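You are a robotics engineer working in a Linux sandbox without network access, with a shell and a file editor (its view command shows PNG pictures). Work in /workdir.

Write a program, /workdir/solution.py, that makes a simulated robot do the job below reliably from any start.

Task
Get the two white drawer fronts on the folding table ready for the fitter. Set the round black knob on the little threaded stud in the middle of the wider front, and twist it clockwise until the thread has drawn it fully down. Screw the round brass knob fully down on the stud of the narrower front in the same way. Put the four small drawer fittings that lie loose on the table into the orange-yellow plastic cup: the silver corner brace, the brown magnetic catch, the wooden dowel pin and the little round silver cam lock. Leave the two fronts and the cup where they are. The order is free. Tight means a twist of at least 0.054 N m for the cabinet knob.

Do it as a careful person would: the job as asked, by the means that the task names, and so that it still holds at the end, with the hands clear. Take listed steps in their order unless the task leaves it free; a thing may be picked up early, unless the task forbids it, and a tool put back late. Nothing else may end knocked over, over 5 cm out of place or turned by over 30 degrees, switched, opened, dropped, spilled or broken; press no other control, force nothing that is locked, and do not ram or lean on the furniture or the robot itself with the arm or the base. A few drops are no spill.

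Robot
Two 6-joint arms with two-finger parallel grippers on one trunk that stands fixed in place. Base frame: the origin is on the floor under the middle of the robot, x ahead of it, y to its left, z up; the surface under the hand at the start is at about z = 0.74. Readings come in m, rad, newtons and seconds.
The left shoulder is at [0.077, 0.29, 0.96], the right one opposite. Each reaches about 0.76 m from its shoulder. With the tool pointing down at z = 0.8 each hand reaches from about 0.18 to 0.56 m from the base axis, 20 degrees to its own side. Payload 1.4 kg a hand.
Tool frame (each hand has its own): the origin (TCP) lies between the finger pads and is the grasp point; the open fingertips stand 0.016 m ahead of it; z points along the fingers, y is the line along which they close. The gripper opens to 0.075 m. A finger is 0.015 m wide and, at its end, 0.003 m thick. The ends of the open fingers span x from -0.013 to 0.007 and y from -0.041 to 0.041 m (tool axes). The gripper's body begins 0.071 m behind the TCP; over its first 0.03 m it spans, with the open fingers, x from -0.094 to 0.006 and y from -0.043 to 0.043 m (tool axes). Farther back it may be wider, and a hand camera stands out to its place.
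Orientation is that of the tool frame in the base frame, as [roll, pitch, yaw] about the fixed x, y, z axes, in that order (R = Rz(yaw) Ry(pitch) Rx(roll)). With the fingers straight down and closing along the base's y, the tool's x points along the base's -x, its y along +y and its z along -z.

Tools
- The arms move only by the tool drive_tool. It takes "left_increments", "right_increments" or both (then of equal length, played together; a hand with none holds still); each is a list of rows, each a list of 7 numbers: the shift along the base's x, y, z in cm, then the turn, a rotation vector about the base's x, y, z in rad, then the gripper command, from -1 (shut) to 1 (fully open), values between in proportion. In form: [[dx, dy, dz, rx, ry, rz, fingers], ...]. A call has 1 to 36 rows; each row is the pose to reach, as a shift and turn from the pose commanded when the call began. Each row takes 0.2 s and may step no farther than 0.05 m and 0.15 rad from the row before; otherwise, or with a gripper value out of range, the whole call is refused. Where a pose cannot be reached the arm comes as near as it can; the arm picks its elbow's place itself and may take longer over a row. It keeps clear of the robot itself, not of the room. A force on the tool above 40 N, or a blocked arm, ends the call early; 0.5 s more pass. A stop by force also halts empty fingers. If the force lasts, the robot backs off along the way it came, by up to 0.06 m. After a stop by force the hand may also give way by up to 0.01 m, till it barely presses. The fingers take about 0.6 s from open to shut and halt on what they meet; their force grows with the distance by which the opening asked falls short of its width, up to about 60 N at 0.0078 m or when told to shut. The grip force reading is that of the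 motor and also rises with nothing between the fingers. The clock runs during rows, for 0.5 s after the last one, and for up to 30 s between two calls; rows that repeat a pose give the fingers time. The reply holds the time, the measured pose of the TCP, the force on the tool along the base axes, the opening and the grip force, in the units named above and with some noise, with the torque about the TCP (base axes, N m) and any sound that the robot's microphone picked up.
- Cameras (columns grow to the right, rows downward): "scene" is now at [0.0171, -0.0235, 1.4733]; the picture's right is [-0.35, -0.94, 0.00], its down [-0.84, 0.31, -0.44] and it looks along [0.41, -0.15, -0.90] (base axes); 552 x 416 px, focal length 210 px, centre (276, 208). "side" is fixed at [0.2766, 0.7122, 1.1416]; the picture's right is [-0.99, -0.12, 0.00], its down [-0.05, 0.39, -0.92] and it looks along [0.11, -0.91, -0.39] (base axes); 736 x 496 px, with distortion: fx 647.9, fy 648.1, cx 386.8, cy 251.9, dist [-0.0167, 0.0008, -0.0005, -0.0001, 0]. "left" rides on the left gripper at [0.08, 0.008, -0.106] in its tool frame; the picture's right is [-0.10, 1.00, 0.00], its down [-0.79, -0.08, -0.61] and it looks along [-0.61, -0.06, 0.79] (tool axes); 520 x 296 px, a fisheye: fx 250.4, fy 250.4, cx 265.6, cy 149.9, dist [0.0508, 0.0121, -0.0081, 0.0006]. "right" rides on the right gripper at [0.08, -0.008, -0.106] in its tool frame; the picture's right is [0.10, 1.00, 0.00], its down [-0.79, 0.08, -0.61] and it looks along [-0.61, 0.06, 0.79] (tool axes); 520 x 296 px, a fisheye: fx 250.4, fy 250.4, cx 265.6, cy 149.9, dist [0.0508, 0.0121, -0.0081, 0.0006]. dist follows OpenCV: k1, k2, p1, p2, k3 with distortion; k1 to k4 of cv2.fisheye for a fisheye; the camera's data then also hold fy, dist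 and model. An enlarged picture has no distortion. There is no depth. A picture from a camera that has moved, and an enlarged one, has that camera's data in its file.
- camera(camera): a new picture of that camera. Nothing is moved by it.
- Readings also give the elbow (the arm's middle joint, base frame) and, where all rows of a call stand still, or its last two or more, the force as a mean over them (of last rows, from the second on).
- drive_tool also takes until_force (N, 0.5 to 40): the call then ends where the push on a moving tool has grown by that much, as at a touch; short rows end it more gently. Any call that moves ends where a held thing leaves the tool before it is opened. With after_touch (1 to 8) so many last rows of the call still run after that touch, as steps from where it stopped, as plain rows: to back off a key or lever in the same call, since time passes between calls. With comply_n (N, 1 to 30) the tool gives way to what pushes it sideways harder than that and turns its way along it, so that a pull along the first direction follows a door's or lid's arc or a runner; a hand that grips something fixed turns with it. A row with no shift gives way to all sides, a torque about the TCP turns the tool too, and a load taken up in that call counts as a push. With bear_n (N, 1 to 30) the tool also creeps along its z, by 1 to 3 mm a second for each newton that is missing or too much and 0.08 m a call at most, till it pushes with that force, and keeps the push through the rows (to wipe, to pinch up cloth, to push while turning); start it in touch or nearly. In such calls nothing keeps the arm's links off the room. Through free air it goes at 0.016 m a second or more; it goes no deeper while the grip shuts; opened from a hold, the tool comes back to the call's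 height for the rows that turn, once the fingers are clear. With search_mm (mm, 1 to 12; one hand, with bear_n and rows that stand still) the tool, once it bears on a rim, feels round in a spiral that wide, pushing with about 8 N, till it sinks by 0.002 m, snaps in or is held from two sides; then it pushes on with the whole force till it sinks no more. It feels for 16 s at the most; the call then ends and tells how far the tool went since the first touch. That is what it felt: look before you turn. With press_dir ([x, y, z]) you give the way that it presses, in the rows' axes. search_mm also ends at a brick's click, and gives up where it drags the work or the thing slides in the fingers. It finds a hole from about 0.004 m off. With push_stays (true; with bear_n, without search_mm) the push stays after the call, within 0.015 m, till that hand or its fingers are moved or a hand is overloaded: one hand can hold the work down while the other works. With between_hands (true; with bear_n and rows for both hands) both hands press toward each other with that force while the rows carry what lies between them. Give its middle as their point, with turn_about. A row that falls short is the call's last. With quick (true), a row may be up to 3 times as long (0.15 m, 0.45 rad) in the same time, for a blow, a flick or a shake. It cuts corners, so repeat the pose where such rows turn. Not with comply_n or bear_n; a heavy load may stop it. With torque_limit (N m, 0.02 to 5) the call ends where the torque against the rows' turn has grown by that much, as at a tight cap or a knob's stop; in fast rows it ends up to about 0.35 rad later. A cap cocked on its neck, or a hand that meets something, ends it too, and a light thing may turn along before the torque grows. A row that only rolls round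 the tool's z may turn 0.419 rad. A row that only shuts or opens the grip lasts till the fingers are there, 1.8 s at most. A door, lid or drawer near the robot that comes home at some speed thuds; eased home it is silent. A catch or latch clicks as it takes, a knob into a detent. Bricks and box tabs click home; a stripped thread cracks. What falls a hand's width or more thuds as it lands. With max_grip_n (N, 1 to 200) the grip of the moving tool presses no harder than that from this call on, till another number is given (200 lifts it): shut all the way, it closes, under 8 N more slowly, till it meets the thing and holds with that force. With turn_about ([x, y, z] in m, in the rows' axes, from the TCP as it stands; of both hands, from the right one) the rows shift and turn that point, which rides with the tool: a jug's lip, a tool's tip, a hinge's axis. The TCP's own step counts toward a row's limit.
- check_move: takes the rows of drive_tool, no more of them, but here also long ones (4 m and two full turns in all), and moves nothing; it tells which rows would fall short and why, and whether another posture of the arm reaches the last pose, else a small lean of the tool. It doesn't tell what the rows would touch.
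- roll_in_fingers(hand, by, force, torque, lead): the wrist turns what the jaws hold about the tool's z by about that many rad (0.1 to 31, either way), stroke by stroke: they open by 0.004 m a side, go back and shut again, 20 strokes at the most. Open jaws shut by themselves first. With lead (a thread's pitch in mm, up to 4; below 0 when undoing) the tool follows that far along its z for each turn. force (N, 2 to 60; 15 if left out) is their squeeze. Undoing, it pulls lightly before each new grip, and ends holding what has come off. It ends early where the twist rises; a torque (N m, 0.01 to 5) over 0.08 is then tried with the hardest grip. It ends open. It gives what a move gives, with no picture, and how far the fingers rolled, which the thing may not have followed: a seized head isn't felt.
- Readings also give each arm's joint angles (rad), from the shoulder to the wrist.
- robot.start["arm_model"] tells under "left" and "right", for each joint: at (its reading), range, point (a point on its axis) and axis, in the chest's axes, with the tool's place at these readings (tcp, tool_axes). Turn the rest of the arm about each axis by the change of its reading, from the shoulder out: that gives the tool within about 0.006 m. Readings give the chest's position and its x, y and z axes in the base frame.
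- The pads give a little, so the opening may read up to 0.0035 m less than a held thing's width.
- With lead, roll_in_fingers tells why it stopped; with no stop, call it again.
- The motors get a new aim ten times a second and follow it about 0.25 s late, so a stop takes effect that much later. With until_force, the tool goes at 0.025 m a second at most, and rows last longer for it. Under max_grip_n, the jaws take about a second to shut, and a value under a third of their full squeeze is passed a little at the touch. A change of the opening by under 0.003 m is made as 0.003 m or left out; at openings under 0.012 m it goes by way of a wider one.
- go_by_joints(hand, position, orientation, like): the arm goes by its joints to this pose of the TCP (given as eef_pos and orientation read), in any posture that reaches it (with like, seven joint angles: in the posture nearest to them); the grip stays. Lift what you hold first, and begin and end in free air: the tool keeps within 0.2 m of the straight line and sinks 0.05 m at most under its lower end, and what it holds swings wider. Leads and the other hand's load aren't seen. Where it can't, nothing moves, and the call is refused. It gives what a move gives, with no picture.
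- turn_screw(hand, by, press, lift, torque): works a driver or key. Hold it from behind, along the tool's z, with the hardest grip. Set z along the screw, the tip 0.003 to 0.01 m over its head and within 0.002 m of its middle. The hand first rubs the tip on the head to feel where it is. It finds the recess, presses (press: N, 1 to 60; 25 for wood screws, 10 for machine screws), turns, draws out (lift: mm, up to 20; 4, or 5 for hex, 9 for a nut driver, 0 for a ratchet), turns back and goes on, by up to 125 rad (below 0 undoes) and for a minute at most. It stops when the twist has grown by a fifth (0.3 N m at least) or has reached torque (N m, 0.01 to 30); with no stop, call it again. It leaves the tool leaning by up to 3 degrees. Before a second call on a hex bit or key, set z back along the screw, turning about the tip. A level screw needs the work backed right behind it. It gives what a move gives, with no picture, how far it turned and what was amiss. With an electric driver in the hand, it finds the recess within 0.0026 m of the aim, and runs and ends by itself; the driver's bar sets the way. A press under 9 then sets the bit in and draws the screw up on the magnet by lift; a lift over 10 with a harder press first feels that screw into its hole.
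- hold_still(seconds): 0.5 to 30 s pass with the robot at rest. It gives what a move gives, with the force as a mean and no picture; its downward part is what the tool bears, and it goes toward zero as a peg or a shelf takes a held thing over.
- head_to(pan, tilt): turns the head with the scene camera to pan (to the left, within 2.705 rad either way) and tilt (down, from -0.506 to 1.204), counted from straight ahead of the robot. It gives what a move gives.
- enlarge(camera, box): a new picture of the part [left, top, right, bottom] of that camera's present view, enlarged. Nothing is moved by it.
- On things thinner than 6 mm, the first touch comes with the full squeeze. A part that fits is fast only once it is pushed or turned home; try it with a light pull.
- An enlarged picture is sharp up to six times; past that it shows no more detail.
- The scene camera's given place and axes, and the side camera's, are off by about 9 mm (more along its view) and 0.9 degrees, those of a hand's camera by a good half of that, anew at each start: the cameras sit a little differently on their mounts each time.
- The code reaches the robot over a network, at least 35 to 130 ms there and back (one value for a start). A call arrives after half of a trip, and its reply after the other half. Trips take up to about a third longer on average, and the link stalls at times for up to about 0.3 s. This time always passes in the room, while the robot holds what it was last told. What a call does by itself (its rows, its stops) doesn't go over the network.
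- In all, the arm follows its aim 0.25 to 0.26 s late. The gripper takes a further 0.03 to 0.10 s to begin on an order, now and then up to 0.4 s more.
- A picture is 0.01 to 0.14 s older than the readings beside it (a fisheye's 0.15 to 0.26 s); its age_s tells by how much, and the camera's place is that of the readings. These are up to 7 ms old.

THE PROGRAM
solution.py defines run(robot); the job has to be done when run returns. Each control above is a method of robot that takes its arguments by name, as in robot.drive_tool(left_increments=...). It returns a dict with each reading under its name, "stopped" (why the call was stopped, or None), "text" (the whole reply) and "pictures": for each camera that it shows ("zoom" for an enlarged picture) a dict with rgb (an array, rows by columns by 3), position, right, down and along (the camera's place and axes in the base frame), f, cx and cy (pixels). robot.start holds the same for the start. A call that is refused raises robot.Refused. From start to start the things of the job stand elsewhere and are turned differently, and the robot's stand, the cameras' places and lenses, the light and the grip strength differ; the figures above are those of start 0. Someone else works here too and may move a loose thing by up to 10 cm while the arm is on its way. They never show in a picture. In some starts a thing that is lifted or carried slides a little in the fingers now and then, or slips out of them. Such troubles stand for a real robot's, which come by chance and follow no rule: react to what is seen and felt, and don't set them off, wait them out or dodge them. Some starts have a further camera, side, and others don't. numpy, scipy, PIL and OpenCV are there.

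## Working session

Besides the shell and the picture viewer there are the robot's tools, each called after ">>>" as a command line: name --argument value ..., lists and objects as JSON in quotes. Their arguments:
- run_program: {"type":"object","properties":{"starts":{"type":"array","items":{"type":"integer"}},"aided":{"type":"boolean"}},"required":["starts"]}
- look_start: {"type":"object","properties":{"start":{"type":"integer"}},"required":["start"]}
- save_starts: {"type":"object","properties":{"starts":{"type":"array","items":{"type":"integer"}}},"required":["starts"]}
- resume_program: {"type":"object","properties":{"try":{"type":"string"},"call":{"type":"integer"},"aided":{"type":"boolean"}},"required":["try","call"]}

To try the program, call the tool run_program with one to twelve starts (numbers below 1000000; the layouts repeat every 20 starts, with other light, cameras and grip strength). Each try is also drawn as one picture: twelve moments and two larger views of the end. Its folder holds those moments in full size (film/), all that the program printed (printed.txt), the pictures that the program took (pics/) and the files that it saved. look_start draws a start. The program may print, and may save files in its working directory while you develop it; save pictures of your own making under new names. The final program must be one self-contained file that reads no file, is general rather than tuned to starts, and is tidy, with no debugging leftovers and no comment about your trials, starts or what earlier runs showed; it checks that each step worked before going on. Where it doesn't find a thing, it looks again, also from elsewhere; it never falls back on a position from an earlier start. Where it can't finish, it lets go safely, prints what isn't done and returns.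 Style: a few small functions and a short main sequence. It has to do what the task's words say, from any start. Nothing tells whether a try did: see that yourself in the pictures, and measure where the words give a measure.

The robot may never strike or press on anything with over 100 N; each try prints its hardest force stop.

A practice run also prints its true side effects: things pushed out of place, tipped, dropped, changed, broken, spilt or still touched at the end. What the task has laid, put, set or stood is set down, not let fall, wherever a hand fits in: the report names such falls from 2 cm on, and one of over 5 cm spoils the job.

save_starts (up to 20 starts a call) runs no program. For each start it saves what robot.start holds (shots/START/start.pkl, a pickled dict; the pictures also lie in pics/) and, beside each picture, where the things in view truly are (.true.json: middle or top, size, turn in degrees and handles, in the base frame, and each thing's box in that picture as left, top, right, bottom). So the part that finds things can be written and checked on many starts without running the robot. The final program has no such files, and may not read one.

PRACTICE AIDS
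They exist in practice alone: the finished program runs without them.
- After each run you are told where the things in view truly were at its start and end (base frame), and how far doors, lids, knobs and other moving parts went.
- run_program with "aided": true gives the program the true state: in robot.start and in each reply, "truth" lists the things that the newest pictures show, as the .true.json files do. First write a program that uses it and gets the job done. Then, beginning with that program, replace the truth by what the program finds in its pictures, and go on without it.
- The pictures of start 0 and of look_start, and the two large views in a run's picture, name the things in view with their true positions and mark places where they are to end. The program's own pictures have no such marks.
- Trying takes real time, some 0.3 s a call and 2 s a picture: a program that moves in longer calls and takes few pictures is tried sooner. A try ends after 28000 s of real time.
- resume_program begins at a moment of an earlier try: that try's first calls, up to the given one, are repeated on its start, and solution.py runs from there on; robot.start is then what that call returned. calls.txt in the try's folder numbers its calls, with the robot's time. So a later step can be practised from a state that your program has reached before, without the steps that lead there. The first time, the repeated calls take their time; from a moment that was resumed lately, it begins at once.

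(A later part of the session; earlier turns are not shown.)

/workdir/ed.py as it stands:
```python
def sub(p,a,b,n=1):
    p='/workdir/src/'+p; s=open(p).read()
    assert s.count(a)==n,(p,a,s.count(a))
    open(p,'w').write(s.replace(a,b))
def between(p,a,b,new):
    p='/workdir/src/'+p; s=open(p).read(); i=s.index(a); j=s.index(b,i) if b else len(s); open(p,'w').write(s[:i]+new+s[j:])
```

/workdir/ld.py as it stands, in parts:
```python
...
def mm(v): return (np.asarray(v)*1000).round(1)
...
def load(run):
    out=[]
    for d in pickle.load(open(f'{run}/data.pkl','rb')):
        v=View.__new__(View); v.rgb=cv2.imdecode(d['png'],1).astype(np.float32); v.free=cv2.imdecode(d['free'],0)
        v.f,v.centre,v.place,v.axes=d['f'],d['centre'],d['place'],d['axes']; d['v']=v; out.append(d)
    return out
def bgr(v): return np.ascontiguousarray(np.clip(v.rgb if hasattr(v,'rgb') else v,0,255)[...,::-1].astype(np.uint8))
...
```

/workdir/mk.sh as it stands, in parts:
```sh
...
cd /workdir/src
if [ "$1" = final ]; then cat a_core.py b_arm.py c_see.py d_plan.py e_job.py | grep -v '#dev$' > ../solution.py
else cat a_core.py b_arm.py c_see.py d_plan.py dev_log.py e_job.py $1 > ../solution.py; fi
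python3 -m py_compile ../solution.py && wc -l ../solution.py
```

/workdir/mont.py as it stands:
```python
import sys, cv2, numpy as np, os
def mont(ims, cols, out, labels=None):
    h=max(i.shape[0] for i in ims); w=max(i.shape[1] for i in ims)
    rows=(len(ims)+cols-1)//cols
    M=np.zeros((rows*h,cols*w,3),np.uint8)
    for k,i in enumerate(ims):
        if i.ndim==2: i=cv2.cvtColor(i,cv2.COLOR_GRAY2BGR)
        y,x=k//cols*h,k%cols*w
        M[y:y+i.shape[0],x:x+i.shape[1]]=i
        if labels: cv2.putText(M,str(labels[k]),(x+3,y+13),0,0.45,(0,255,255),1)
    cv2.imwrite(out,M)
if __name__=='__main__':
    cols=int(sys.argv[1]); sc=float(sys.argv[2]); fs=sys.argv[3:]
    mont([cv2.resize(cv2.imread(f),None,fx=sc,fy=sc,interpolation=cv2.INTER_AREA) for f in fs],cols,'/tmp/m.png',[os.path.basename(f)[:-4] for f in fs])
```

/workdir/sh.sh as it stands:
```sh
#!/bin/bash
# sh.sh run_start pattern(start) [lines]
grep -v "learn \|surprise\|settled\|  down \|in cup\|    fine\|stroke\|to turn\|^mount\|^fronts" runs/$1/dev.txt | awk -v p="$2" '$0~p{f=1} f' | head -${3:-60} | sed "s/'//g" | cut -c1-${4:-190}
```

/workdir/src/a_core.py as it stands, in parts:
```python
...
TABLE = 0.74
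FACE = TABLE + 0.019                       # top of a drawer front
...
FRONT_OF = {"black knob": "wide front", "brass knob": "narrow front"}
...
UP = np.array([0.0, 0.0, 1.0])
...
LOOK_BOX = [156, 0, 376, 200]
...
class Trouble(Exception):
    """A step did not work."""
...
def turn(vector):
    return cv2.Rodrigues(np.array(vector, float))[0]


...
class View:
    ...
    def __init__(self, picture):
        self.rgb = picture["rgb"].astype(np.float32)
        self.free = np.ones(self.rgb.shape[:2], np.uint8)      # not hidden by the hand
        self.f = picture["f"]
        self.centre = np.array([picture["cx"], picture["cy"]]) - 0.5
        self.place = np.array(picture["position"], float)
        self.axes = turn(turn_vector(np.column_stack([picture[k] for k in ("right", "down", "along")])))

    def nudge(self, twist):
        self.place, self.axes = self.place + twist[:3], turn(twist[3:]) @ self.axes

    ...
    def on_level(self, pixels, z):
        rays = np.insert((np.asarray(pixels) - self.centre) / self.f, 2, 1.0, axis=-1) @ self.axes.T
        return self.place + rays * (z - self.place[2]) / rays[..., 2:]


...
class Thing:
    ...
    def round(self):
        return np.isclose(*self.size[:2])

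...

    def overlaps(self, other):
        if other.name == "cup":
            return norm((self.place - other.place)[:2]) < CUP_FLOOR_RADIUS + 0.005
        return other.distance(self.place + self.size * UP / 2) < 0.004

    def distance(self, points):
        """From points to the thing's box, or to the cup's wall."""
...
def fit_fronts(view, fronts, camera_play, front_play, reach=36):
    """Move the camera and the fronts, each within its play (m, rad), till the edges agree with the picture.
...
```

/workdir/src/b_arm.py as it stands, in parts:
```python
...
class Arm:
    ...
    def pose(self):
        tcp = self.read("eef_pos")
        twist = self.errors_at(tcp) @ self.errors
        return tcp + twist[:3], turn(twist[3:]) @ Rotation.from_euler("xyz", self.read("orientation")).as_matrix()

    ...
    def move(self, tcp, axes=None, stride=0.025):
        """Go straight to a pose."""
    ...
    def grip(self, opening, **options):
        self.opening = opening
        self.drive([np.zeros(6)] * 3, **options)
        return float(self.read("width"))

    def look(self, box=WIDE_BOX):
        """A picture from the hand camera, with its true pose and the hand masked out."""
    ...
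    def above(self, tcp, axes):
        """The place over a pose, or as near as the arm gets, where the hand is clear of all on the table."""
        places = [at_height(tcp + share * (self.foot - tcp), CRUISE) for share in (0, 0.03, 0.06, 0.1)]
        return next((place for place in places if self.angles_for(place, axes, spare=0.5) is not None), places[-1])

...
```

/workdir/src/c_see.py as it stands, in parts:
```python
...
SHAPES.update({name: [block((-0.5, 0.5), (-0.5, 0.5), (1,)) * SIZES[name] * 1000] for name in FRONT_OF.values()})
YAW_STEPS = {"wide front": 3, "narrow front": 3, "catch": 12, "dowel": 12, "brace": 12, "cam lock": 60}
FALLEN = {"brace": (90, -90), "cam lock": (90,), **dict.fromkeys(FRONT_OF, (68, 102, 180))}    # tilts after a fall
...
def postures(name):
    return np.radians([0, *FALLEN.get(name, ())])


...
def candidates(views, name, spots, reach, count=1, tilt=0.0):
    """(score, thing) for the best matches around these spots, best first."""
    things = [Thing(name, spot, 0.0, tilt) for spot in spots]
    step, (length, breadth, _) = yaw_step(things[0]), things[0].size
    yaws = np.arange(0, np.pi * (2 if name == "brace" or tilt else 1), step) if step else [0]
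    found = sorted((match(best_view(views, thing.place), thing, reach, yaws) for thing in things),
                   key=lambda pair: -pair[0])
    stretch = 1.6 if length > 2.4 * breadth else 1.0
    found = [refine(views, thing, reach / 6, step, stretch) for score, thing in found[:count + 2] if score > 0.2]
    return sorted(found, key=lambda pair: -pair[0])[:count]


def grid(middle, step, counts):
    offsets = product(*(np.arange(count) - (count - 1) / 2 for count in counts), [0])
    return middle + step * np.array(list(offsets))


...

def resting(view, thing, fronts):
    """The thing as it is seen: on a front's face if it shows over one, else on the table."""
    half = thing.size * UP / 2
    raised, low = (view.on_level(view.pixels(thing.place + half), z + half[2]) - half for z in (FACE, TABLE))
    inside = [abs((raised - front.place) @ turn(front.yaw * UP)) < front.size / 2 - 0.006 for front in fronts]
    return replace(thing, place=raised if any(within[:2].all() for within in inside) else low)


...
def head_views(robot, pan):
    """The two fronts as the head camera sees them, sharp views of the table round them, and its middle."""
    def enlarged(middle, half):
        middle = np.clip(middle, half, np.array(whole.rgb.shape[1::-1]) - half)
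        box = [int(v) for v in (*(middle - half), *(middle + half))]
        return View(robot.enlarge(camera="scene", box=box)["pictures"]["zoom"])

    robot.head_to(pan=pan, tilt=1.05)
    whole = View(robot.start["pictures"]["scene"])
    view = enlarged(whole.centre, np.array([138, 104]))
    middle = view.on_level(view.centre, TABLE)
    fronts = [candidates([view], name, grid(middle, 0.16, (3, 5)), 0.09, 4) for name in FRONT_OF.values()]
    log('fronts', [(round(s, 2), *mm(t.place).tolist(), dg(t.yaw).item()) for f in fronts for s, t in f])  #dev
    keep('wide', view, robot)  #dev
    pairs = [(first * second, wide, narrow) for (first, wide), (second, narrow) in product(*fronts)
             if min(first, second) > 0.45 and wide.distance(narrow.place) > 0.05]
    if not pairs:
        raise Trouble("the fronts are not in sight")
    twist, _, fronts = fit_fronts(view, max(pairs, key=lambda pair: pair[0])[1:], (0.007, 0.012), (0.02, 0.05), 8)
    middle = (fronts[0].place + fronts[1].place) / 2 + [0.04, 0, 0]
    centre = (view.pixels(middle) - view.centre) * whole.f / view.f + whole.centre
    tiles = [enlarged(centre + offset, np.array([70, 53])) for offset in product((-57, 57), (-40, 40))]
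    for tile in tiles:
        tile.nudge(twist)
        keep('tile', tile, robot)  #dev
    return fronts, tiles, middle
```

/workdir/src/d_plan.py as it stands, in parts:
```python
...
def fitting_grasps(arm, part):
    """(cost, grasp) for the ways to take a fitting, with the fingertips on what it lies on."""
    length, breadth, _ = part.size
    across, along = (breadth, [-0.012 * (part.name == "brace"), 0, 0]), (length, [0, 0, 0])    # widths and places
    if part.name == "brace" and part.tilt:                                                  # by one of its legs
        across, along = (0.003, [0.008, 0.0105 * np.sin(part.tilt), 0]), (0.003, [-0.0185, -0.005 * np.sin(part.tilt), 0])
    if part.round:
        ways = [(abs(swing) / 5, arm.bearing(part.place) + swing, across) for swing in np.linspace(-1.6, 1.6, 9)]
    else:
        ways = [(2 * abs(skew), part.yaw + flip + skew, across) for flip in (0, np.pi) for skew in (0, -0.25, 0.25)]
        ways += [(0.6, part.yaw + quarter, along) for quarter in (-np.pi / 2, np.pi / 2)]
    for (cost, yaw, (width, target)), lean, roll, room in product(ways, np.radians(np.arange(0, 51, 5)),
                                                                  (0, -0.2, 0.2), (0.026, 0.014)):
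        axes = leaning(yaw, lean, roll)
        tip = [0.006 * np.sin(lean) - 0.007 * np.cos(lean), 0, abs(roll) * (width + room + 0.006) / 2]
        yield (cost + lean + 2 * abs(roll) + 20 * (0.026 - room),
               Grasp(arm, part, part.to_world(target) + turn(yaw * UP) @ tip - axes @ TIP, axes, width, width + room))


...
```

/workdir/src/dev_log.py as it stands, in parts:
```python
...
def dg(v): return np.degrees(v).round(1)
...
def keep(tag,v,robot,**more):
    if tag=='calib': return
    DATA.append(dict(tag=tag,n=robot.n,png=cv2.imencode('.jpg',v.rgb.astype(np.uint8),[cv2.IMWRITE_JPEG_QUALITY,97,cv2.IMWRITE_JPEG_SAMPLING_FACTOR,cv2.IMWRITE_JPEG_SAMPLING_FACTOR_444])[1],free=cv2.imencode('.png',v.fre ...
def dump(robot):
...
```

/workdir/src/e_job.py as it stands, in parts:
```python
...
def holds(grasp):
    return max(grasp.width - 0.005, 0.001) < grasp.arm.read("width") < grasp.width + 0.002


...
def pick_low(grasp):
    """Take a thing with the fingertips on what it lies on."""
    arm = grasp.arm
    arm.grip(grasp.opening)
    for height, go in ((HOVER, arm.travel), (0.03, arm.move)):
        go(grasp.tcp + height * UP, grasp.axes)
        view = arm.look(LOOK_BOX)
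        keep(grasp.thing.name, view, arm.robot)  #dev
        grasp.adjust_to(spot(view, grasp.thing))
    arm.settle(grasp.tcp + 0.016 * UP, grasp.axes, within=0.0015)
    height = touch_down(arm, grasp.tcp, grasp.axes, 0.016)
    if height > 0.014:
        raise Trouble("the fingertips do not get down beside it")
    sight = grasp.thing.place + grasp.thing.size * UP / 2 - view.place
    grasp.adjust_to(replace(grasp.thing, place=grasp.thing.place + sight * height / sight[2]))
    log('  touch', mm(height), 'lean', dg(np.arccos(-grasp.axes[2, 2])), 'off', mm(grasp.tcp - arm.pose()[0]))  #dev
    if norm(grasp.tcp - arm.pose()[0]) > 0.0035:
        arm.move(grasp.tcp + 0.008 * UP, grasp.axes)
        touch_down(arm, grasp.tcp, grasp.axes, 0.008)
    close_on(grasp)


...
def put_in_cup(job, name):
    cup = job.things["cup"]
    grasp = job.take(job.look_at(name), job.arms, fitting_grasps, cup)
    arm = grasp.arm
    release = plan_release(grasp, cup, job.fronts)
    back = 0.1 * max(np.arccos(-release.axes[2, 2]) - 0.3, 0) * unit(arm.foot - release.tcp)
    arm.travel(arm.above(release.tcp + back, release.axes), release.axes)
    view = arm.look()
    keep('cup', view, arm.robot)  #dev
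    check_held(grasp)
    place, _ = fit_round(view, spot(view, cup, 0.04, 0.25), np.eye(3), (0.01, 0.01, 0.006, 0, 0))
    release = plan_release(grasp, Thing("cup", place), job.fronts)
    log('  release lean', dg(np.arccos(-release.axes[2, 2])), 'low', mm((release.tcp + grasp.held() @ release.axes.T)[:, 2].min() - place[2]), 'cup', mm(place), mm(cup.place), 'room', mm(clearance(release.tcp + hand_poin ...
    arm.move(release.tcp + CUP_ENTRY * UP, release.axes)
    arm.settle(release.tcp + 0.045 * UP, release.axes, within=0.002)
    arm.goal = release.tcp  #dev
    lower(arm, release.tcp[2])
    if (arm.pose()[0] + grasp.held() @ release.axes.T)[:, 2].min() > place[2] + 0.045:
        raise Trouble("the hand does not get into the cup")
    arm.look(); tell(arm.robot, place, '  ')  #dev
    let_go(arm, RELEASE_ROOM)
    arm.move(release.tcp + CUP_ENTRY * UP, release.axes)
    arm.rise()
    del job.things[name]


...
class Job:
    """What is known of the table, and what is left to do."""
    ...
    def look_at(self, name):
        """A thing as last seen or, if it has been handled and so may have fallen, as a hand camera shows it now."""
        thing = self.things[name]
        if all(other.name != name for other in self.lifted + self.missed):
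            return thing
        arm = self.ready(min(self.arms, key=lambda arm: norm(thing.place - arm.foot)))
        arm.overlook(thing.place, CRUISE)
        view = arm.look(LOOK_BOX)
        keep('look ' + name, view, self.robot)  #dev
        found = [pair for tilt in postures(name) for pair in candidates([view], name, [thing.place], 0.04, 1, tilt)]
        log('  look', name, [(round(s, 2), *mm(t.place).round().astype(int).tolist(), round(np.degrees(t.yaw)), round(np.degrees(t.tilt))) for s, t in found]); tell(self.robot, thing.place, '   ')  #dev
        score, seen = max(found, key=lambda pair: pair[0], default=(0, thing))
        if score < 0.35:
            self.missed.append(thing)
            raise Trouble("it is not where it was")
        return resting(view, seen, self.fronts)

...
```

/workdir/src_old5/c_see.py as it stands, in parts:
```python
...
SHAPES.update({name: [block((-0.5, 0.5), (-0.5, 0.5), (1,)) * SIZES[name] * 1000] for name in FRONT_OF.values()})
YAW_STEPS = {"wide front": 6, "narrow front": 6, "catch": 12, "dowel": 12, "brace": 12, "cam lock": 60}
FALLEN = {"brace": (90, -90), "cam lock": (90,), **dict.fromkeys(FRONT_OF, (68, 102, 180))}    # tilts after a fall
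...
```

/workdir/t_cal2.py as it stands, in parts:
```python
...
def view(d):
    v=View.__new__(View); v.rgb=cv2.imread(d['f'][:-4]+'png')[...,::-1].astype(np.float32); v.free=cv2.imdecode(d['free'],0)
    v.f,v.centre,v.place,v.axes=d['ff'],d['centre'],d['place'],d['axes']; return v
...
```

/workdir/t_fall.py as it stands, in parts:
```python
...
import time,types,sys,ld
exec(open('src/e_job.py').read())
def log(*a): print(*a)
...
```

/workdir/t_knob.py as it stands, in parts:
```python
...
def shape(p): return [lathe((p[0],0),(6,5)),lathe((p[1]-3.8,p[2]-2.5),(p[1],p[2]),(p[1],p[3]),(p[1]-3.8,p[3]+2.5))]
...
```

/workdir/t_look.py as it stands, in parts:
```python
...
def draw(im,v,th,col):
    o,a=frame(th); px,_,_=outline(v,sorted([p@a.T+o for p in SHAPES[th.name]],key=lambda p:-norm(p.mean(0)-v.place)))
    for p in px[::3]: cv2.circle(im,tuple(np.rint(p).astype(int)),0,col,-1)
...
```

```bash
cd /workdir; cp -r src src_old6; cat t_surv.py; python3 - <<'E'
from ed import *
sub('a_core.py','self.free = np.ones(self.rgb.shape[:2], np.uint8)      # not hidden by the hand','self.free = np.ones(self.rgb.shape[:2], np.float32)    # how much edges count: not at all on the hand')
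sub('dev_log.py',"free=cv2.imencode('.png',v.free)[1]","free=cv2.imencode('.png',(v.free>0).astype(np.uint8))[1]")
sub('c_see.py','''def resting(view''','''def mute_fronts(view, fronts):
    """Play down the fronts' edges in a view, as their corners would pass for a fitting."""
    pixels = np.indices(view.free.shape[::-1]).T
    for front in fronts:
        upper, lower = (front.outside(view.on_level(pixels, z)) for z in (FACE, TABLE))
        view.free[(abs(upper) < 0.003) | (abs(lower) < 0.003) & (upper > 0)] *= 0.3
    return view


def resting(view''')
sub('c_see.py','''    inside = [abs((raised - front.place) @ turn(front.yaw * UP)) < front.size / 2 - 0.006 for front in fronts]
    return replace(thing, place=raised if any(within[:2].all() for within in inside) else low)''','''    return replace(thing, place=raised if any(front.outside(raised) < -0.006 for front in fronts) else low)''')
sub('a_core.py','''    def overlaps(self, other):''','''    def outside(self, points):
        """How far points lie outside the thing's sides, seen from above."""
        return (abs((points - self.place) @ turn(self.yaw * UP)) - self.size / 2)[..., :2].max(-1)

    def overlaps(self, other):''')
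sub('c_see.py','np.pi * (2 if name == "brace" or tilt else 1), step) if step','np.pi * (2 if name == "brace" or tilt else 1), step / 2) if step')
sub('c_see.py','"wide front": 3, "narrow front": 3,','"wide front": 6, "narrow front": 6,')
sub('d_plan.py','''    if part.name == "brace" and part.tilt:                                                  # by one of its legs
        across, along = (0.003, [0.008, 0.0105 * np.sin(part.tilt), 0]), (0.003, [-0.0185, -0.005 * np.sin(part.tilt), 0])
''','''    if part.name == "brace" and part.tilt:
        across, along = (0.012, [0.006, 0.006 * np.sin(part.tilt), 0]), (length, [0, 0.006 * np.sin(part.tilt), 0])
''')
sub('e_job.py','max(grasp.width - 0.005, 0.001) <','grasp.width - 0.005 <')
E
sed -i 's/v.free=cv2.imdecode(d\[.free.\],0)/v.free=cv2.imdecode(d["free"],0).astype(np.float32)/' ld.py; grep -n "v.free=" ld.py
```

```text
from ld import *
import sys,time
from multiprocessing import Pool
TN={'brace':'corner brace','catch':'magnetic catch','dowel':'dowel pin','cam lock':'cam lock','black knob':'cabinet knob','brass knob':'cabinet knob'}
def one(run):
    D=load(run); out=[]; W=world(run)
    wides=[d for d in D if d['tag']=='wide']
    for d in {id(x):x for x in (wides[:1]+wides[-1:])}.values():
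        v=d['v']; middle=v.on_level(v.centre,TABLE); t0=time.time()
        fronts=[candidates([v],n,grid(middle,0.16,(3,5)),0.09,4) for n in FRONT_OF.values()]
        pairs=[(a*b,w,n,a,b) for (a,w),(b,n) in product(*fronts) if min(a,b)>0.45 and w.distance(n.place)>0.05]
        _,w,n,a,b=max(pairs,key=lambda p:p[0]) if pairs else (0,W['wide front'],W['narrow front'],0,0)
        out.append((run[5:],'fronts',round(min(a,b),2),round(max(norm(w.place-W['wide front'].place),norm(n.place-W['narrow front'].place)),3),round(time.time()-t0)))
    tiles=[d['v'] for d in D if d['tag']=='tile'][:4]
    middle=(W['wide front'].place+W['narrow front'].place)/2+[.04,0,0]
    for name in TN:
        c=candidates(tiles,name,grid(middle,0.09,(7,9)),0.05,8)
        tr=[s for s,t in c if norm(t.place-W[name].place)<0.025]; fa=[s for s,t in c if norm(t.place-W[name].place)>0.025]
        out.append((run[5:],name,round(max(tr,default=0),2),round(max(fa,default=0),2)))
    return out
if __name__=='__main__':
    runs=[os.path.dirname(f) for f in sorted(glob.glob('runs/01[0-9]_*/data.pkl'))][::int(sys.argv[1])]
    R=sum(Pool(2).map(one,runs),[])
    for n in ('fronts',*TN):
        r=[x for x in R if x[1]==n]; print(n,len(r),'true',np.percentile([x[2] for x in r],[0,5,25,50]),'false/off',np.percentile([x[3] for x in r],[50,90,100]),r[0][4:])
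    print([x for x in R if (x[1]=='fronts' and (x[2]<0.7 or x[3]>0.03)) or (x[1]!='fronts' and x[2]<x[3]+0.08)])
13:        v=View.__new__(View); v.rgb=cv2.imdecode(d['png'],1).astype(np.float32); v.free=cv2.imdecode(d["free"],0).astype(np.float32)
```

```bash
cd /workdir; cat > t_mute.py <<'E'
from ld import *
import sys,time
from multiprocessing import Pool
TN={'brace':'corner brace','catch':'magnetic catch','dowel':'dowel pin','cam lock':'cam lock','black knob':'cabinet knob','brass knob':'cabinet knob'}
def fronts_of(v):
    middle=v.on_level(v.centre,TABLE)
    fronts=[candidates([v],n,grid(middle,0.16,(3,5)),0.09,4) for n in FRONT_OF.values()]
    pairs=[(a*b,w,n) for (a,w),(b,n) in product(*fronts) if min(a,b)>0.45 and w.distance(n.place)>0.05]
    return fit_fronts(v,max(pairs,key=lambda p:p[0])[1:],(0.007,0.012),(0.02,0.05),8)[2]
def fmt(c): return [(round(s,2),*mm(t.place)[:2].round().astype(int).tolist(),round(np.degrees(t.yaw)),round(np.degrees(t.tilt))) for s,t in sorted(c,key=lambda p:-p[0])[:4]]
def one(a):
    run,k,names=a; D=load(run); idx=[i for i,d in enumerate(D) if d['tag']=='wide']; i=idx[k]; j=(idx+[len(D)])[k%len(idx)+1]
    F=fronts_of(D[i]['v']); tiles=[d['v'] for d in D[i+1:i+5]]; middle=(F[0].place+F[1].place)/2+[.04,0,0]; out=[]
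    for mute in (0,1):
        if mute:
            for t in tiles: mute_fronts(t,F)
        for name in names:
            t0=time.time(); c=[p for tl in postures(name) for p in candidates(tiles,name,grid(middle,0.09,(7,9)),0.05,8,tl)]
            out.append(f"{run[5:]} s{k} mute{mute} {name} {fmt(c)} {time.time()-t0:.0f}s")
    for d in D[i:j]:
        if d['tag'].startswith('look '):
            name=d['tag'][5:]; v=d['v']; P=v.on_level(np.array(v.rgb.shape[1::-1])*[.5,.4],TABLE)
            for mute in (0,1):
                if mute: mute_fronts(v,F)
                out.append(f"   look {d['n']} mute{mute} {name} "+str(fmt([p for tl in postures(name) for p in candidates([v],name,[P],0.06,1,tl)])))
    return out
if __name__=='__main__':
    for o in Pool(2).imap(one,[('runs/017_start103',k,['brace']) for k in (1,2,3,4,5)]): print('\n'.join(o))
E
time python3 t_mute.py
```

```text
017_start103 s1 mute0 brace [(0.75, 551, -248, 5, 0), (0.6, 441, 20, 182, 90), (0.58, 351, 26, 90, 90), (0.55, 477, -20, 178, -90)] 48s
017_start103 s1 mute1 brace [(0.75, 551, -248, 5, 0), (0.46, 776, -411, 19, 0), (0.45, 741, 136, 146, 90), (0.45, 741, 137, 146, 90)] 45s
   look 203 mute0 brace [(0.59, 552, -252, 4, 0), (0.41, 485, -287, 182, 90), (0.34, 535, -232, 5, -90)]
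   look 203 mute1 brace [(0.59, 552, -252, 4, 0), (0.42, 537, -252, 192, -90), (0.32, 485, -287, 182, 90)]
017_start103 s2 mute0 brace [(0.64, 555, -252, 1, 90), (0.61, 347, -25, 1, 90), (0.59, 339, -33, 272, -90), (0.59, 442, 19, 182, 90)] 48s
017_start103 s2 mute1 brace [(0.64, 555, -252, 1, 90), (0.48, 539, -253, 276, 0), (0.48, 567, -256, -4, 0), (0.46, 742, 136, 145, 90)] 46s
   look 494 mute0 brace [(0.65, 556, -254, 0, 90), (0.43, 487, -278, 90, -90), (0.28, 520, -250, 85, 0)]
   look 494 mute1 brace [(0.65, 556, -254, 0, 90), (0.41, 548, -262, 268, -90), (0.29, 520, -255, 265, 0)]
017_start103 s3 mute0 brace [(0.6, 350, -20, -2, 90), (0.59, 433, 22, 178, 90), (0.57, 553, -250, 0, 90), (0.55, 337, -269, 88, 90)] 41s
017_start103 s3 mute1 brace [(0.57, 553, -250, 0, 90), (0.52, 775, -413, 18, 0), (0.51, 538, -242, 250, 0), (0.46, 756, -324, 126, 90)] 44s
   look 538 mute0 brace [(0.6, 345, 34, 90, 90), (0.51, 353, 25, -2, -90), (0.33, 351, 25, 263, 0)]
   look 538 mute1 brace [(0.24, 364, 18, 357, -90), (0.21, 354, -4, 178, 90), (0.2, 340, -26, 272, 0)]
017_start103 s4 mute0 brace [(0.62, 355, -20, 0, 90), (0.6, 433, 22, 180, 90), (0.6, 347, -28, 268, -90), (0.6, 553, -250, -2, 90)] 43s
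017_start103 s4 mute1 brace [(0.6, 553, -250, -2, 90), (0.51, 535, -252, 266, 0), (0.47, 756, -323, 126, 90), (0.45, 757, -323, 126, 90)] 43s
   look 603 mute0 brace [(0.58, 349, -27, 266, -90), (0.5, 358, -20, -4, 90), (0.36, 356, -17, 91, 0)]
   look 603 mute1 brace [(0.4, 348, 39, 88, 90), (0.3, 360, -14, 268, -90), (0.18, 328, -17, 258, 0)]
017_start103 s5 mute0 brace [(0.61, 433, 22, 180, 90), (0.59, 553, -250, 1, 90), (0.59, 351, 26, -2, -90), (0.57, 358, -20, 0, 90)] 43s
017_start103 s5 mute1 brace [(0.59, 553, -250, 1, 90), (0.54, 534, -251, 269, 0), (0.46, 758, -325, 123, 90), (0.46, 775, -412, 19, 0)] 42s
   look 646 mute0 brace [(0.47, 437, 26, 177, 90), (0.44, 446, 34, 87, -90), (0.24, 433, 17, 183, 0)]
   look 646 mute1 brace [(0.34, 438, 27, 177, 90), (0.32, 446, 34, 87, -90), (0.16, 433, 17, 181, 0)]
real	4m51.536s
user	8m6.003s
sys	0m1.981s
```

```bash
cd /workdir; python3 - <<'E'
from ed import *
sub('c_see.py','''        tile.nudge(twist)
''','''        tile.nudge(twist)
        mute_fronts(tile, fronts)
''')
sub('c_see.py','''    return view


def resting''','''    return view


def resting''')
sub('e_job.py','''        if all(other.name != name for other in self.lifted + self.missed):
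            return thing''','''        if not self.failures[name] and all(other.name != name for other in self.lifted):
            return thing''')
sub('e_job.py','''        view = arm.look(LOOK_BOX)
        keep('look ''','''        view = mute_fronts(arm.look(LOOK_BOX), self.fronts)
        keep('look ''')
sub('e_job.py','''        if score < 0.35:
            self.missed.append(thing)
            raise Trouble("it is not where it was")
''','''        if score < 0.4:
            self.missed.append(thing)
            raise Trouble("it is not where it was")
        if score > 0.55:
            self.missed = [other for other in self.missed if other.name != name]
''')
sub('e_job.py','''                view = arm.look()
                keep('closer\'''','''                view = mute_fronts(arm.look(), self.fronts)
                keep('closer\'''')
E
cat > src/dev_drop2.py <<'E'


_take=Job.take; _todrop=None
def take(self,thing,*a):
    global _todrop
    g=_take(self,thing,*a); name=thing.name; arm=g.arm; rng=np.random.default_rng(int(abs(arm.pose()[0][0])*1e6))
    if _todrop is None: _todrop={rng.choice(['cam lock','brace','brace','catch']),rng.choice(['black knob','brass knob'])}
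    if name in _todrop:
        _todrop.discard(name)
        h=rng.uniform(0.025,0.06); arm.move(g.tcp+h*UP,turn(rng.normal(0,0.1,3))@g.axes); arm.load=None; arm.grip(0.07); self.robot.hold_still(seconds=2)
        raise Trouble(f'dropped for practice {h:.3f}')
    return g
Job.take=take
E
./sh.sh 017_start107 "TROUBLE" 8; echo; grep -n -B12 "TROUBLE" runs/017_start107/dev.txt | cut -c1-200; grep -n "TROUBLE\|^==\|landing\|landed\|look \|grasp\|gripped" runs/017_start106/dev.txt | cut -c1-220 | tail -32
```

```text
TROUBLE survey the fronts edges are not where they were 425
  found cup [(0.82, 557, -116, 740, 0, *), (0.81, 556, -116, 740, 0), (0.26, 359, 0, 759, 0), (0.26, 351, 7, 759, 0)]
  found dowel [(0.39, 576, -119, 740, 28), (0.35, 690, 27, 740, 133), (0.33, 584, -102, 740, 36), (0.3, 566, -75, 740, 29)]
  found cam lock [(0.32, 417, -266, 759, 58), (0.27, 325, -90, 740, 80), (0.26, 390, -258, 759, 80), (0.24, 225, -157, 740, 146)]
  found catch [(0.49, 561, -108, 740, 27), (0.43, 537, 221, 740, 96), (0.4, 730, -499, 740, 14), (0.35, 575, -122, 740, 14)]
  found brace [(0.37, 568, -109, 740, 206), (0.36, 568, -109, 740, 206), (0.35, 333, -138, 759, 263), (0.33, 319, -377, 759, 264)]
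  found black knob [(0.9, 402, -266, 759, 0, *), (0.24, 182, 195, 740, 0), (0.24, 182, 195, 740, 0), (0.23, 292, -368, 740, 0)]
  found brass knob [(0.84, 393, 38, 759, 0, *), (0.84, 393, 38, 759, 0), (0.33, 566, -127, 740, 0), (0.32, 566, -127, 740, 0)]

281-   surprise 0.1
282-   learn [ 0.7  0.4 -0.2] [-0.  -0.1  0.7] rest [ 0.7  0.3 -0.2] [-0.  -0.1  0.7]
283-    fine 0.22 along 1.1 T [0.   0.05 0.31] F [ 1.2 -2.2  3.4] # 412 [('small ', [0.399, 0.044, 0.749], 89.0, 0, 0.74), ('cabine', [0.399, 0.044, 0.774], 122.0, 0, 0.759)]
284-   surprise 0.4
285-   learn [-0.1 -0.9 -0.5] [ 0.1 -0.   1.5] rest [-0.1 -0.9 -0.4] [ 0.1 -0.   1.5]
286-    fine 0.27 along 3.9 T [0.01 0.13 0.32] F [ 3.5 -3.5  1.4] # 415 [('small ', [0.399, 0.045, 0.749], 86.0, 0, 0.74), ('cabine', [0.399, 0.045, 0.774], 119.0, 0, 0.759)]
287-   surprise 0.4
288-   learn [ 0.2 -0.5 -0.4] [-0.   0.1  1.5] rest [ 0.2 -0.6 -0.4] [-0.   0.1  1.5]
289-   spot brass knob 0.79 [-0.5  2. ] 0.0
290-   round brass knob [ 1.  -2.1 -2.9] [0.7 0.3] 0.96
291-  gap 0.7 foot [391.3  36.7 760.1] front [391.   36.6 740.4] 85.1 # 421 [('small ', [0.399, 0.045, 0.749], 85.0, 0, 0.74), ('cabine', [0.399, 0.045, 0.774], 119.0, 0, 0.759)]
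292-fronts [(0.65, 401.9, -247.4, 740.0, 86.3), (0.65, 402.9, -250.0, 740.0, 86.0), (0.65, 403.9, -246.8, 740.0, 85.9), (0.62, 398.0, -265.7, 740.0, 84.9), (0.71, 389.3, 14.8, 740.0, 85.7), (0.71, 388
293:TROUBLE survey the front's edges are not where they were 425
185:  gripped # 276 t 484.4 tcp [ 420.5 -151.   789.4] z [-0.1  0. ] j6 -1.693 F [-1.4  0.   0.8] T [-0.04 -0.05 -0.01] w 0.0306 26.0
221:== brass knob 314 885 524.4
222:  grasp left [278.6  85.3 770. ] z [0. 0.] y [40.2 40.9  0. ] 60.0 tilt 0.0
229:  gripped # 328 t 548.8 tcp [276.3  83.1 769. ] z [-0.1  0.1] j6 0.028 F [-2.   1.3  2.8] T [-0.02 -0.05  0.01] w 0.0303 24.6
232:TROUBLE brass knob stopped in row 23 (left hand): the held thing left the tool; the commanded pose is now the measured one 330
241:== brass knob 340 968 565.1
254:  look brass knob [(0.37, 487, 127, 740, 0, 0), (0.57, 497, 121, 740, 243, 68), (0.53, 490, 125, 740, 242, 102), (0.74, 495, 123, 740, 0, 180)]
256:  grasp left [487.3 123.1 756.6] z [32.4  0. ] y [ 0.  57.3  0. ] 58.0 tilt 180.0
262:  gripped # 374 t 639.7 tcp [488.6 122.2 758.2] z [32.4 -0.2] j6 0.374 F [-3.1  0.   3.5] T [0.05 0.06 0.04] w 0.0306 20.7
265:  landing [384.4  41.5 759.1] 102.0 z [16.1 33.2]
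269:  landed # 389 [('cabine', [0.369, 0.025, 0.772], -24.0, 68, 0.751)]
270:  look brass knob [(0.31, 375, 35, 759, 0, 0), (0.6, 379, 30, 759, 153, 68), (0.42, 375, 34, 759, 116, 102), (0.19, 372, 42, 759, 0, 180)]
272:  grasp left [382.7  36.9 776.6] z [ -7.6 -15.2] y [-51.3  25.6   0. ] 58.0 tilt 68.0
278:  gripped # 404 t 690.8 tcp [380.8  36.4 777.9] z [ -6.6 -16.5] j6 1.663 F [-3.8  1.5  2.4] T [ 0.   -0.04  0.  ] w 0.0303 25.0
281:  landing [384.6  42.3 759. ] 0.0 z [ 34.8 -27.6]
283:  landed # 417 [('cabine', [0.38, 0.037, 0.773], -127.0, 0, 0.759)]
284:  look brass knob [(0.63, 388, 41, 759, 0, 0), (0.29, 376, 37, 759, 110, 68), (0.4, 386, 43, 759, 50, 102)]
286:  grasp left [388.4  40.9 789. ] z [0. 0.] y [35.5 45.   0. ] 60.0 tilt 0.0
293:  gripped # 435 t 739.2 tcp [388.4  43.6 789.6] z [-0.2 -0.2] j6 -0.003 F [-0.5  0.3  1.7] T [ 0.   -0.05 -0.03] w 0.0306 21.1
301:TROUBLE brass knob it is not in the fingers 444
310:== brass knob 454 1272 763.5
323:  look brass knob [(0.31, 426, 148, 759, 0, 0), (0.63, 431, 145, 759, 90, 68), (0.37, 424, 147, 759, 78, 102), (0.21, 430, 145, 759, 0, 180)]
325:  grasp left [438.6 145.1 776.3] z [-11.4   0. ] y [ 0.  57.3  0. ] 58.0 tilt 68.0
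331:  gripped # 488 t 843.2 tcp [435.1 143.7 777.6] z [-11.7   0.1] j6 0.298 F [-4.9  2.2  2.4] T [ 0.   -0.06 -0.01] w 0.0306 21.5
334:  landing [382.8  40.6 759.1] 0.0 z [ 35.  -28.1]
336:  landed # 501 [('cabine', [0.374, 0.035, 0.773], -38.0, 0, 0.759)]
337:  look brass knob [(0.65, 382, 39, 759, 0, 0), (0.28, 370, 36, 759, 107, 68), (0.39, 381, 40, 759, 50, 102), (0.16, 367, 52, 759, 0, 180)]
339:  grasp left [382.2  38.9 789. ] z [0. 0.] y [36.1 44.5  0. ] 60.0 tilt 0.0
346:  gripped # 516 t 882.4 tcp [379.9  42.4 785.7] z [0.1 0.2] j6 0.005 F [-2.3  1.4  1.1] T [ 0.05 -0.1   0.01] w 0.0306 26.6
379:  gripped # 558 t 954.0 tcp [406.  148.6 794.6] z [-0.5  0.1] j6 1.676 F [-3.5  1.1  1.1] T [ 0.01 -0.07  0.07] w 0.0306 21.2
388:  gripped # 574 t 997.5 tcp [409.  149.9 791. ] z [-0.4 -0.3] j6 1.677 F [-0.2 -0.2  1.5] T [ 0.07 -0.05  0.04] w 0.0303 25.5
397:  gripped # 589 t 1039.5 tcp [410.8 149.1 789.1] z [-0.2  0. ] j6 1.682 F [-0.7 -0.1  2.6] T [0.15 0.03 0.03] w 0.0306 20.7
```

```bash
cd /workdir; for s in 104 107 110 111; do echo $s; grep "gap " runs/017_start$s/dev.txt | cut -c1-200 | awk 'NR==4||NR==8||NR==5||NR==9||NR==10'; done; ls runs/017_start107 runs/017_start107/film
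```

```text
104
  gap 0.1 foot [ 473.6 -255.1  759.7] front [ 473.1 -254.4  740.6] 88.2 # 309 [('deep d', [0.462, -0.255, 0.749], 88.0, 0, 0.74), ('cabine', [0.462, -0.255, 0.774], 86.0, 0, 0.759)]
  gap 7.2 foot [456.2  40.9 766.7] front [456.   41.3 740.5] 90.8 # 359 [('small ', [0.448, 0.04, 0.749], 90.0, 0, 0.74), ('cabine', [0.448, 0.04, 0.782], -85.0, 0, 0.767)]
  gap 0.5 foot [467.   45.6 759.4] front [466.6  43.7 739.9] 89.6 # 453 [('small ', [0.459, 0.044, 0.749], 89.0, 0, 0.74), ('cabine', [0.459, 0.044, 0.775], 49.0, 0, 0.761)]
  gap 0.5 foot [466.5  48.  759.9] front [466.1  45.4 740.3] 89.2 # 515 [('small ', [0.459, 0.047, 0.749], 88.0, 0, 0.74), ('cabine', [0.459, 0.047, 0.775], -7.0, 0, 0.76)]
  gap -0.5 foot [466.8  49.8 759. ] front [466.3  48.1 740.5] 89.0 # 578 [('small ', [0.459, 0.048, 0.749], 88.0, 0, 0.74), ('cabine', [0.459, 0.048, 0.774], -63.0, 0, 0.76)]
107
  gap 1.1 foot [ 401.1 -269.4  760.5] front [ 401.1 -271.4  740.3] 86.2 # 307 [('deep d', [0.409, -0.259, 0.749], 86.0, 0, 0.74), ('cabine', [0.409, -0.259, 0.774], 79.0, 0, 0.759)]
  gap 5.9 foot [393.7  35.1 765.1] front [393.3  31.8 740.3] 90.0 # 362 [('small ', [0.399, 0.04, 0.749], 90.0, 0, 0.74), ('cabine', [0.399, 0.04, 0.78], -77.0, 0, 0.765)]
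  gap 0.7 foot [391.3  36.7 760.1] front [391.   36.6 740.4] 85.1 # 421 [('small ', [0.399, 0.045, 0.749], 85.0, 0, 0.74), ('cabine', [0.399, 0.045, 0.774], 119.0, 0, 0.759)]
110
  gap 0.9 foot [ 409.6 -212.1  760.4] front [ 409.6 -211.9  740.6] 87.9 # 348 [('deep d', [0.411, -0.209, 0.749], 88.0, 0, 0.74), ('cabine', [0.411, -0.209, 0.774], 80.0, 0, 0.759)]
  gap 5.7 foot [396.4  85.5 764.8] front [395.7  85.6 740.1] 90.4 # 393 [('small ', [0.399, 0.09, 0.749], 90.0, 0, 0.74), ('cabine', [0.399, 0.09, 0.78], -80.0, 0, 0.765)]
  gap 0.4 foot [398.7  84.9 759.7] front [398.6  84.2 740.2] 88.0 # 456 [('small ', [0.401, 0.09, 0.749], 88.0, 0, 0.74), ('cabine', [0.401, 0.09, 0.774], 119.0, 0, 0.759)]
111
  gap 5.9 foot [ 527.8 -107.7  765.2] front [ 528.5 -107.7  740.3] 90.1 # 297 [('deep d', [0.511, -0.11, 0.749], 90.0, 0, 0.74), ('cabine', [0.511, -0.11, 0.779], -127.0, 0, 0.765)]
  gap 5.3 foot [ 527.4 -107.8  764.6] front [ 528.  -107.8  740.3] 90.1 # 312 [('deep d', [0.511, -0.111, 0.749], 90.0, 0, 0.74), ('cabine', [0.511, -0.111, 0.779], 179.0, 0, 0.764)]
  gap 3.3 foot [ 527.5 -106.9  762.6] front [ 528.2 -107.3  740.3] 90.2 # 358 [('deep d', [0.511, -0.11, 0.749], 90.0, 0, 0.74), ('cabine', [0.511, -0.11, 0.777], 16.0, 0, 0.763)]
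  gap 2.8 foot [ 527.1 -107.2  762.1] front [ 527.8 -107.4  740.3] 90.2 # 371 [('deep d', [0.511, -0.111, 0.749], 90.0, 0, 0.74), ('cabine', [0.511, -0.111, 0.776], -38.0, 0, 0.762)]
  gap 2.3 foot [ 527.5 -107.5  761.6] front [ 528.1 -107.6  740.3] 90.2 # 385 [('deep d', [0.511, -0.11, 0.749], 90.0, 0, 0.74), ('cabine', [0.511, -0.11, 0.776], -93.0, 0, 0.761)]
runs/017_start107:
calls.txt
data.pkl
dev.txt
film
film.png
pics
printed.txt
solution.py
start.pkl

runs/017_start107/film:
00_0s.png
01_46s.png
02_82s.png
03_107s.png
04_139s.png
05_199s.png
06_249s.png
07_346s.png
08_430s.png
09_541s.png
10_748s.png
11_809s.png
```

```bash
cd /workdir; grep "^fronts" runs/017_start107/dev.txt; cat > t_x.py <<'E'
from t_look import *
D=load('runs/017_start107'); W=[d for d in D if d['tag']=='wide']; ims=[]
for d in W[-2:]:
    v=d['v']; middle=v.on_level(v.centre,TABLE)
    fronts=[candidates([v],n,grid(middle,0.16,(3,5)),0.09,4) for n in FRONT_OF.values()]
    print([(round(s, 2), *mm(t.place).tolist(), dg(t.yaw).item()) for f in fronts for s, t in f])
    im=bgr(v)
    for f in fronts: draw(im,v,f[0][1],(0,0,255))
    ims.append(im)
mont(ims,2,'/tmp/m.png',['a','b'])
E
python3 t_x.py
```

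```text
fronts [(0.74, 402.7, -270.9, 740.0, 90.3), (0.74, 403.6, -270.9, 740.0, 90.4), (0.74, 401.7, -269.9, 740.0, 90.0), (0.74, 401.6, -268.2, 740.0, 90.1), (0.9, 392.2, 32.2, 740.0, 90.0), (0.9, 392.5, 30.0, 740.0, 89.6), (0.57, 393.6, 63.7, 740.0, 89.1), (0.51, 261.4, -237.3, 740.0, 89.1)]
fronts [(0.65, 401.9, -247.4, 740.0, 86.3), (0.65, 402.9, -250.0, 740.0, 86.0), (0.65, 403.9, -246.8, 740.0, 85.9), (0.62, 398.0, -265.7, 740.0, 84.9), (0.71, 389.3, 14.8, 740.0, 85.7), (0.71, 388.8, 14.2, 740.0, 85.6), (0.6, 393.8, 54.6, 740.0, 85.6), (0.53, 261.3, -237.1, 740.0, 88.0)]
fronts [(0.53, 403.4, -264.8, 740.0, 85.7), (0.49, 367.4, 36.1, 740.0, 85.4), (0.45, 417.0, 11.3, 740.0, 85.9), (0.44, 416.5, 9.5, 740.0, 85.9), (0.8, 389.1, 33.1, 740.0, 85.3), (0.7, 393.1, 15.4, 740.0, 86.0), (0.69, 393.4, 15.1, 740.0, 86.0), (0.52, 262.4, -174.5, 740.0, 89.7)]
[(0.65, 402.9, -250.0, 740.0, 86.0), (0.65, 403.9, -246.8, 740.0, 86.2), (0.64, 401.9, -247.4, 740.0, 86.4), (0.64, 401.8, -262.8, 740.0, 86.4), (0.71, 388.8, 14.2, 740.0, 85.6), (0.71, 389.3, 14.8, 740.0, 85.4), (0.6, 393.8, 54.6, 740.0, 85.6), (0.53, 261.3, -237.1, 740.0, 88.0)]
[(0.53, 403.4, -264.8, 740.0, 85.8), (0.49, 367.4, 36.1, 740.0, 85.0), (0.45, 417.0, 11.3, 740.0, 85.0), (0.44, 416.5, 9.5, 740.0, 85.8), (0.8, 389.1, 33.1, 740.0, 85.4), (0.7, 393.1, 15.4, 740.0, 86.2), (0.69, 393.4, 15.1, 740.0, 86.2), (0.51, 262.4, -174.5, 740.0, 90.0)]
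```

View /tmp/m.png

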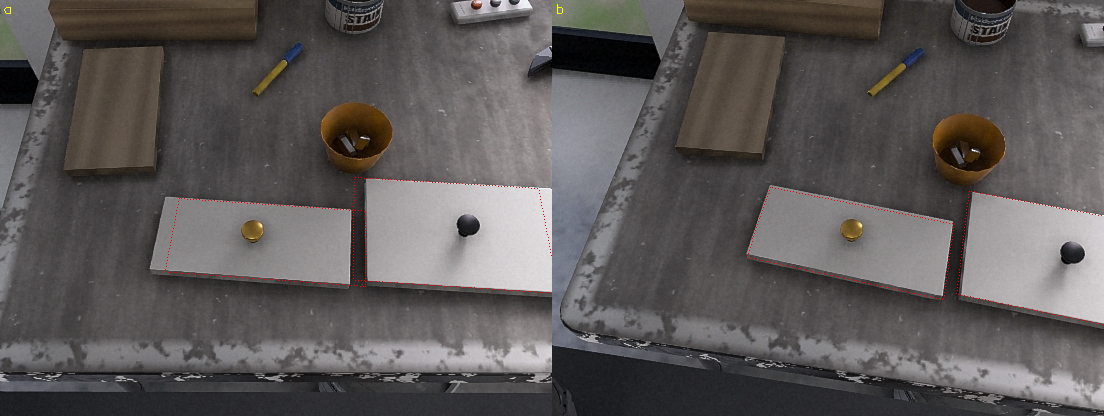

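```bash
cd /workdir; python3 - <<'E'
import pickle,glob
for s in range(20):
    p=pickle.load(open(f'shots/{s}/start.pkl','rb'))['pictures']['scene']; print(s,p['rgb'].shape,round(p['f']),[round(x,3) for x in p['position']],end=' | ')
print()
for f in sorted(glob.glob('runs/017_*/data.pkl')):
    D=pickle.load(open(f,'rb')); print(f[9:17],round(D[0]['f']),D[0]['place'].round(3),D[0]['axes'][:,2].round(2),round(D[1]['f']))
E
```

```text
0 (416, 552, 3) 210 [np.float64(0.017), np.float64(-0.024), np.float64(1.473)] | 1 (416, 552, 3) 281 [np.float64(0.033), np.float64(0.023), np.float64(1.489)] | 2 (416, 552, 3) 255 [np.float64(0.018), np.float64(-0.006), np.float64(1.471)] | 3 (416, 552, 3) 248 [np.float64(0.03), np.float64(-0.005), np.float64(1.482)] | 4 (416, 552, 3) 251 [np.float64(0.034), np.float64(-0.022), np.float64(1.489)] | 5 (416, 552, 3) 240 [np.float64(0.037), np.float64(0.014), np.float64(1.491)] | 6 (416, 552, 3) 243 [np.float64(0.026), np.float64(-0.007), np.float64(1.477)] | 7 (416, 552, 3) 217 [np.float64(0.021), np.float64(-0.009), np.float64(1.474)] | 8 (416, 552, 3) 242 [np.float64(0.022), np.float64(0.006), np.float64(1.475)] | 9 (416, 552, 3) 236 [np.float64(0.02), np.float64(-0.02), np.float64(1.475)] | 10 (416, 552, 3) 276 [np.float64(0.035), np.float64(-0.013), np.float64(1.488)] | 11 (416, 552, 3) 244 [np.float64(0.034), np.float64(0.003), np.float64(1.486)] | 12 (416, 552, 3) 283 [np.float64(0.03), np.float64(0.017), np.float64(1.484)] | 13 (416, 552, 3) 250 [np.float64(0.035), np.float64(-0.012), np.float64(1.489)] | 14 (416, 552, 3) 222 [np.float64(0.021), np.float64(-0.017), np.float64(1.475)] | 15 (416, 552, 3) 262 [np.float64(0.039), np.float64(0.001), np.float64(1.492)] | 16 (416, 552, 3) 260 [np.float64(0.017), np.float64(-0.007), np.float64(1.47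)] | 17 (416, 552, 3) 273 [np.float64(0.028), np.float64(0.003), np.float64(1.473)] | 18 (416, 552, 3) 263 [np.float64(0.028), np.float64(-0.009), np.float64(1.48)] | 19 (416, 552, 3) 214 [np.float64(0.005), np.float64(-0.033), np.float64(1.468)] | 
start100 472 [ 0.027 -0.     1.478] [ 0.5  -0.   -0.87] 925
start101 510 [0.027 0.    1.478] [ 0.5   0.   -0.87] 1001
start102 424 [0.027 0.    1.478] [ 0.5   0.   -0.87] 832
start103 485 [0.027 0.    1.478] [ 0.5   0.   -0.87] 951
start104 458 [ 0.027 -0.     1.478] [ 0.5  -0.   -0.87] 898
start105 417 [ 0.027 -0.     1.478] [ 0.5  -0.   -0.87] 819
start106 432 [ 0.027 -0.     1.478] [ 0.5  -0.   -0.87] 847
start107 558 [0.027 0.    1.478] [ 0.5   0.   -0.87] 1095
start108 416 [ 0.027 -0.     1.477] [ 0.5  -0.   -0.87] 817
start109 521 [0.027 0.    1.478] [ 0.5  -0.   -0.87] 1022
start110 457 [ 0.027 -0.     1.478] [ 0.5  -0.   -0.87] 897
start111 546 [0.027 0.    1.478] [ 0.5   0.   -0.87] 1072
```

```bash
cd /workdir; python3 - <<'E'
from ed import *
sub('c_see.py','''    def enlarged(middle, half):
        middle = np.clip(middle, half, np.array(whole.rgb.shape[1::-1]) - half)
        box = [int(v) for v in (*(middle - half), *(middle + half))]
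''','''    def enlarged(sight, angle):
        size = np.array(whole.rgb.shape[1::-1])
        half = size * min(angle * whole.f / size[0], 0.5)
        pixel = np.clip(whole.centre + sight * whole.f, half, size - half)
        box = [int(v) for v in (*(pixel - half), *(pixel + half))]
''')
sub('c_see.py','view = enlarged(whole.centre, np.array([138, 104]))','view = enlarged(np.zeros(2), 0.66)')
sub('c_see.py','''    centre = (view.pixels(middle) - view.centre) * whole.f / view.f + whole.centre
    tiles = [enlarged(centre + offset, np.array([70, 53])) for offset in product((-57, 57), (-40, 40))]
''','''    sight = (view.pixels(middle) - view.centre) / view.f
    tiles = [enlarged(sight + offset, 0.3) for offset in product((-0.245, 0.245), (-0.17, 0.17))]
''')
sub('c_see.py','(0.007, 0.012), (0.02, 0.05), 8)','(0.007, 0.012), (0.02, 0.05), 14)')
E
cat > t_x.py <<'E'
from t_look import *
from multiprocessing import Pool
def one(run):
    D=load(run); out=[]; W=[d for d in D if d['tag']=='wide']
    for d in W[:1]+W[1:][-2:]:
        v=d['v']; middle=v.on_level(v.centre,TABLE)
        fronts=[candidates([v],n,grid(middle,0.16,(3,5)),0.09,4) for n in FRONT_OF.values()]
        pairs=[(a*b,w,n) for (a,w),(b,n) in product(*fronts) if min(a,b)>0.45 and w.distance(n.place)>0.05]
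        if not pairs: out.append((run,d['n'],'none')); continue
        best=max(pairs,key=lambda p:p[0])[1:]; r=[]
        for reach in (8,14):
            try: r.append(np.array([[*mm(f.place[:2]),dg(f.yaw)] for f in fit_fronts(v,best,(0.007,0.012),(0.02,0.05),reach)[2]]))
            except Trouble: r.append(np.zeros((2,3)))
        if abs(r[0]-r[1]).max()>1.5 or not r[0].any(): out.append((run,d['n'],r[0].tolist(),r[1].tolist()))
    return out
if __name__=='__main__':
    runs=[os.path.dirname(f) for f in sorted(glob.glob('runs/01[267]_*/data.pkl'))]
    for o in sum(Pool(2).map(one,runs),[]): print(o)
    print(len(runs))
E
time python3 t_x.py
```

```text
('runs/016_start93', 979, [[472.4, -183.4, 89.2], [447.9, 89.7, 90.2]], [[472.4, -206.3, 89.1], [448.1, 92.5, 90.2]])
('runs/017_start107', 425, [[401.2, -263.8, 86.2], [389.1, 14.2, 85.4]], [[402.3, -264.7, 86.2], [392.5, 39.0, 85.3]])
28
real	4m14.317s
user	7m25.547s
sys	0m2.892s
```

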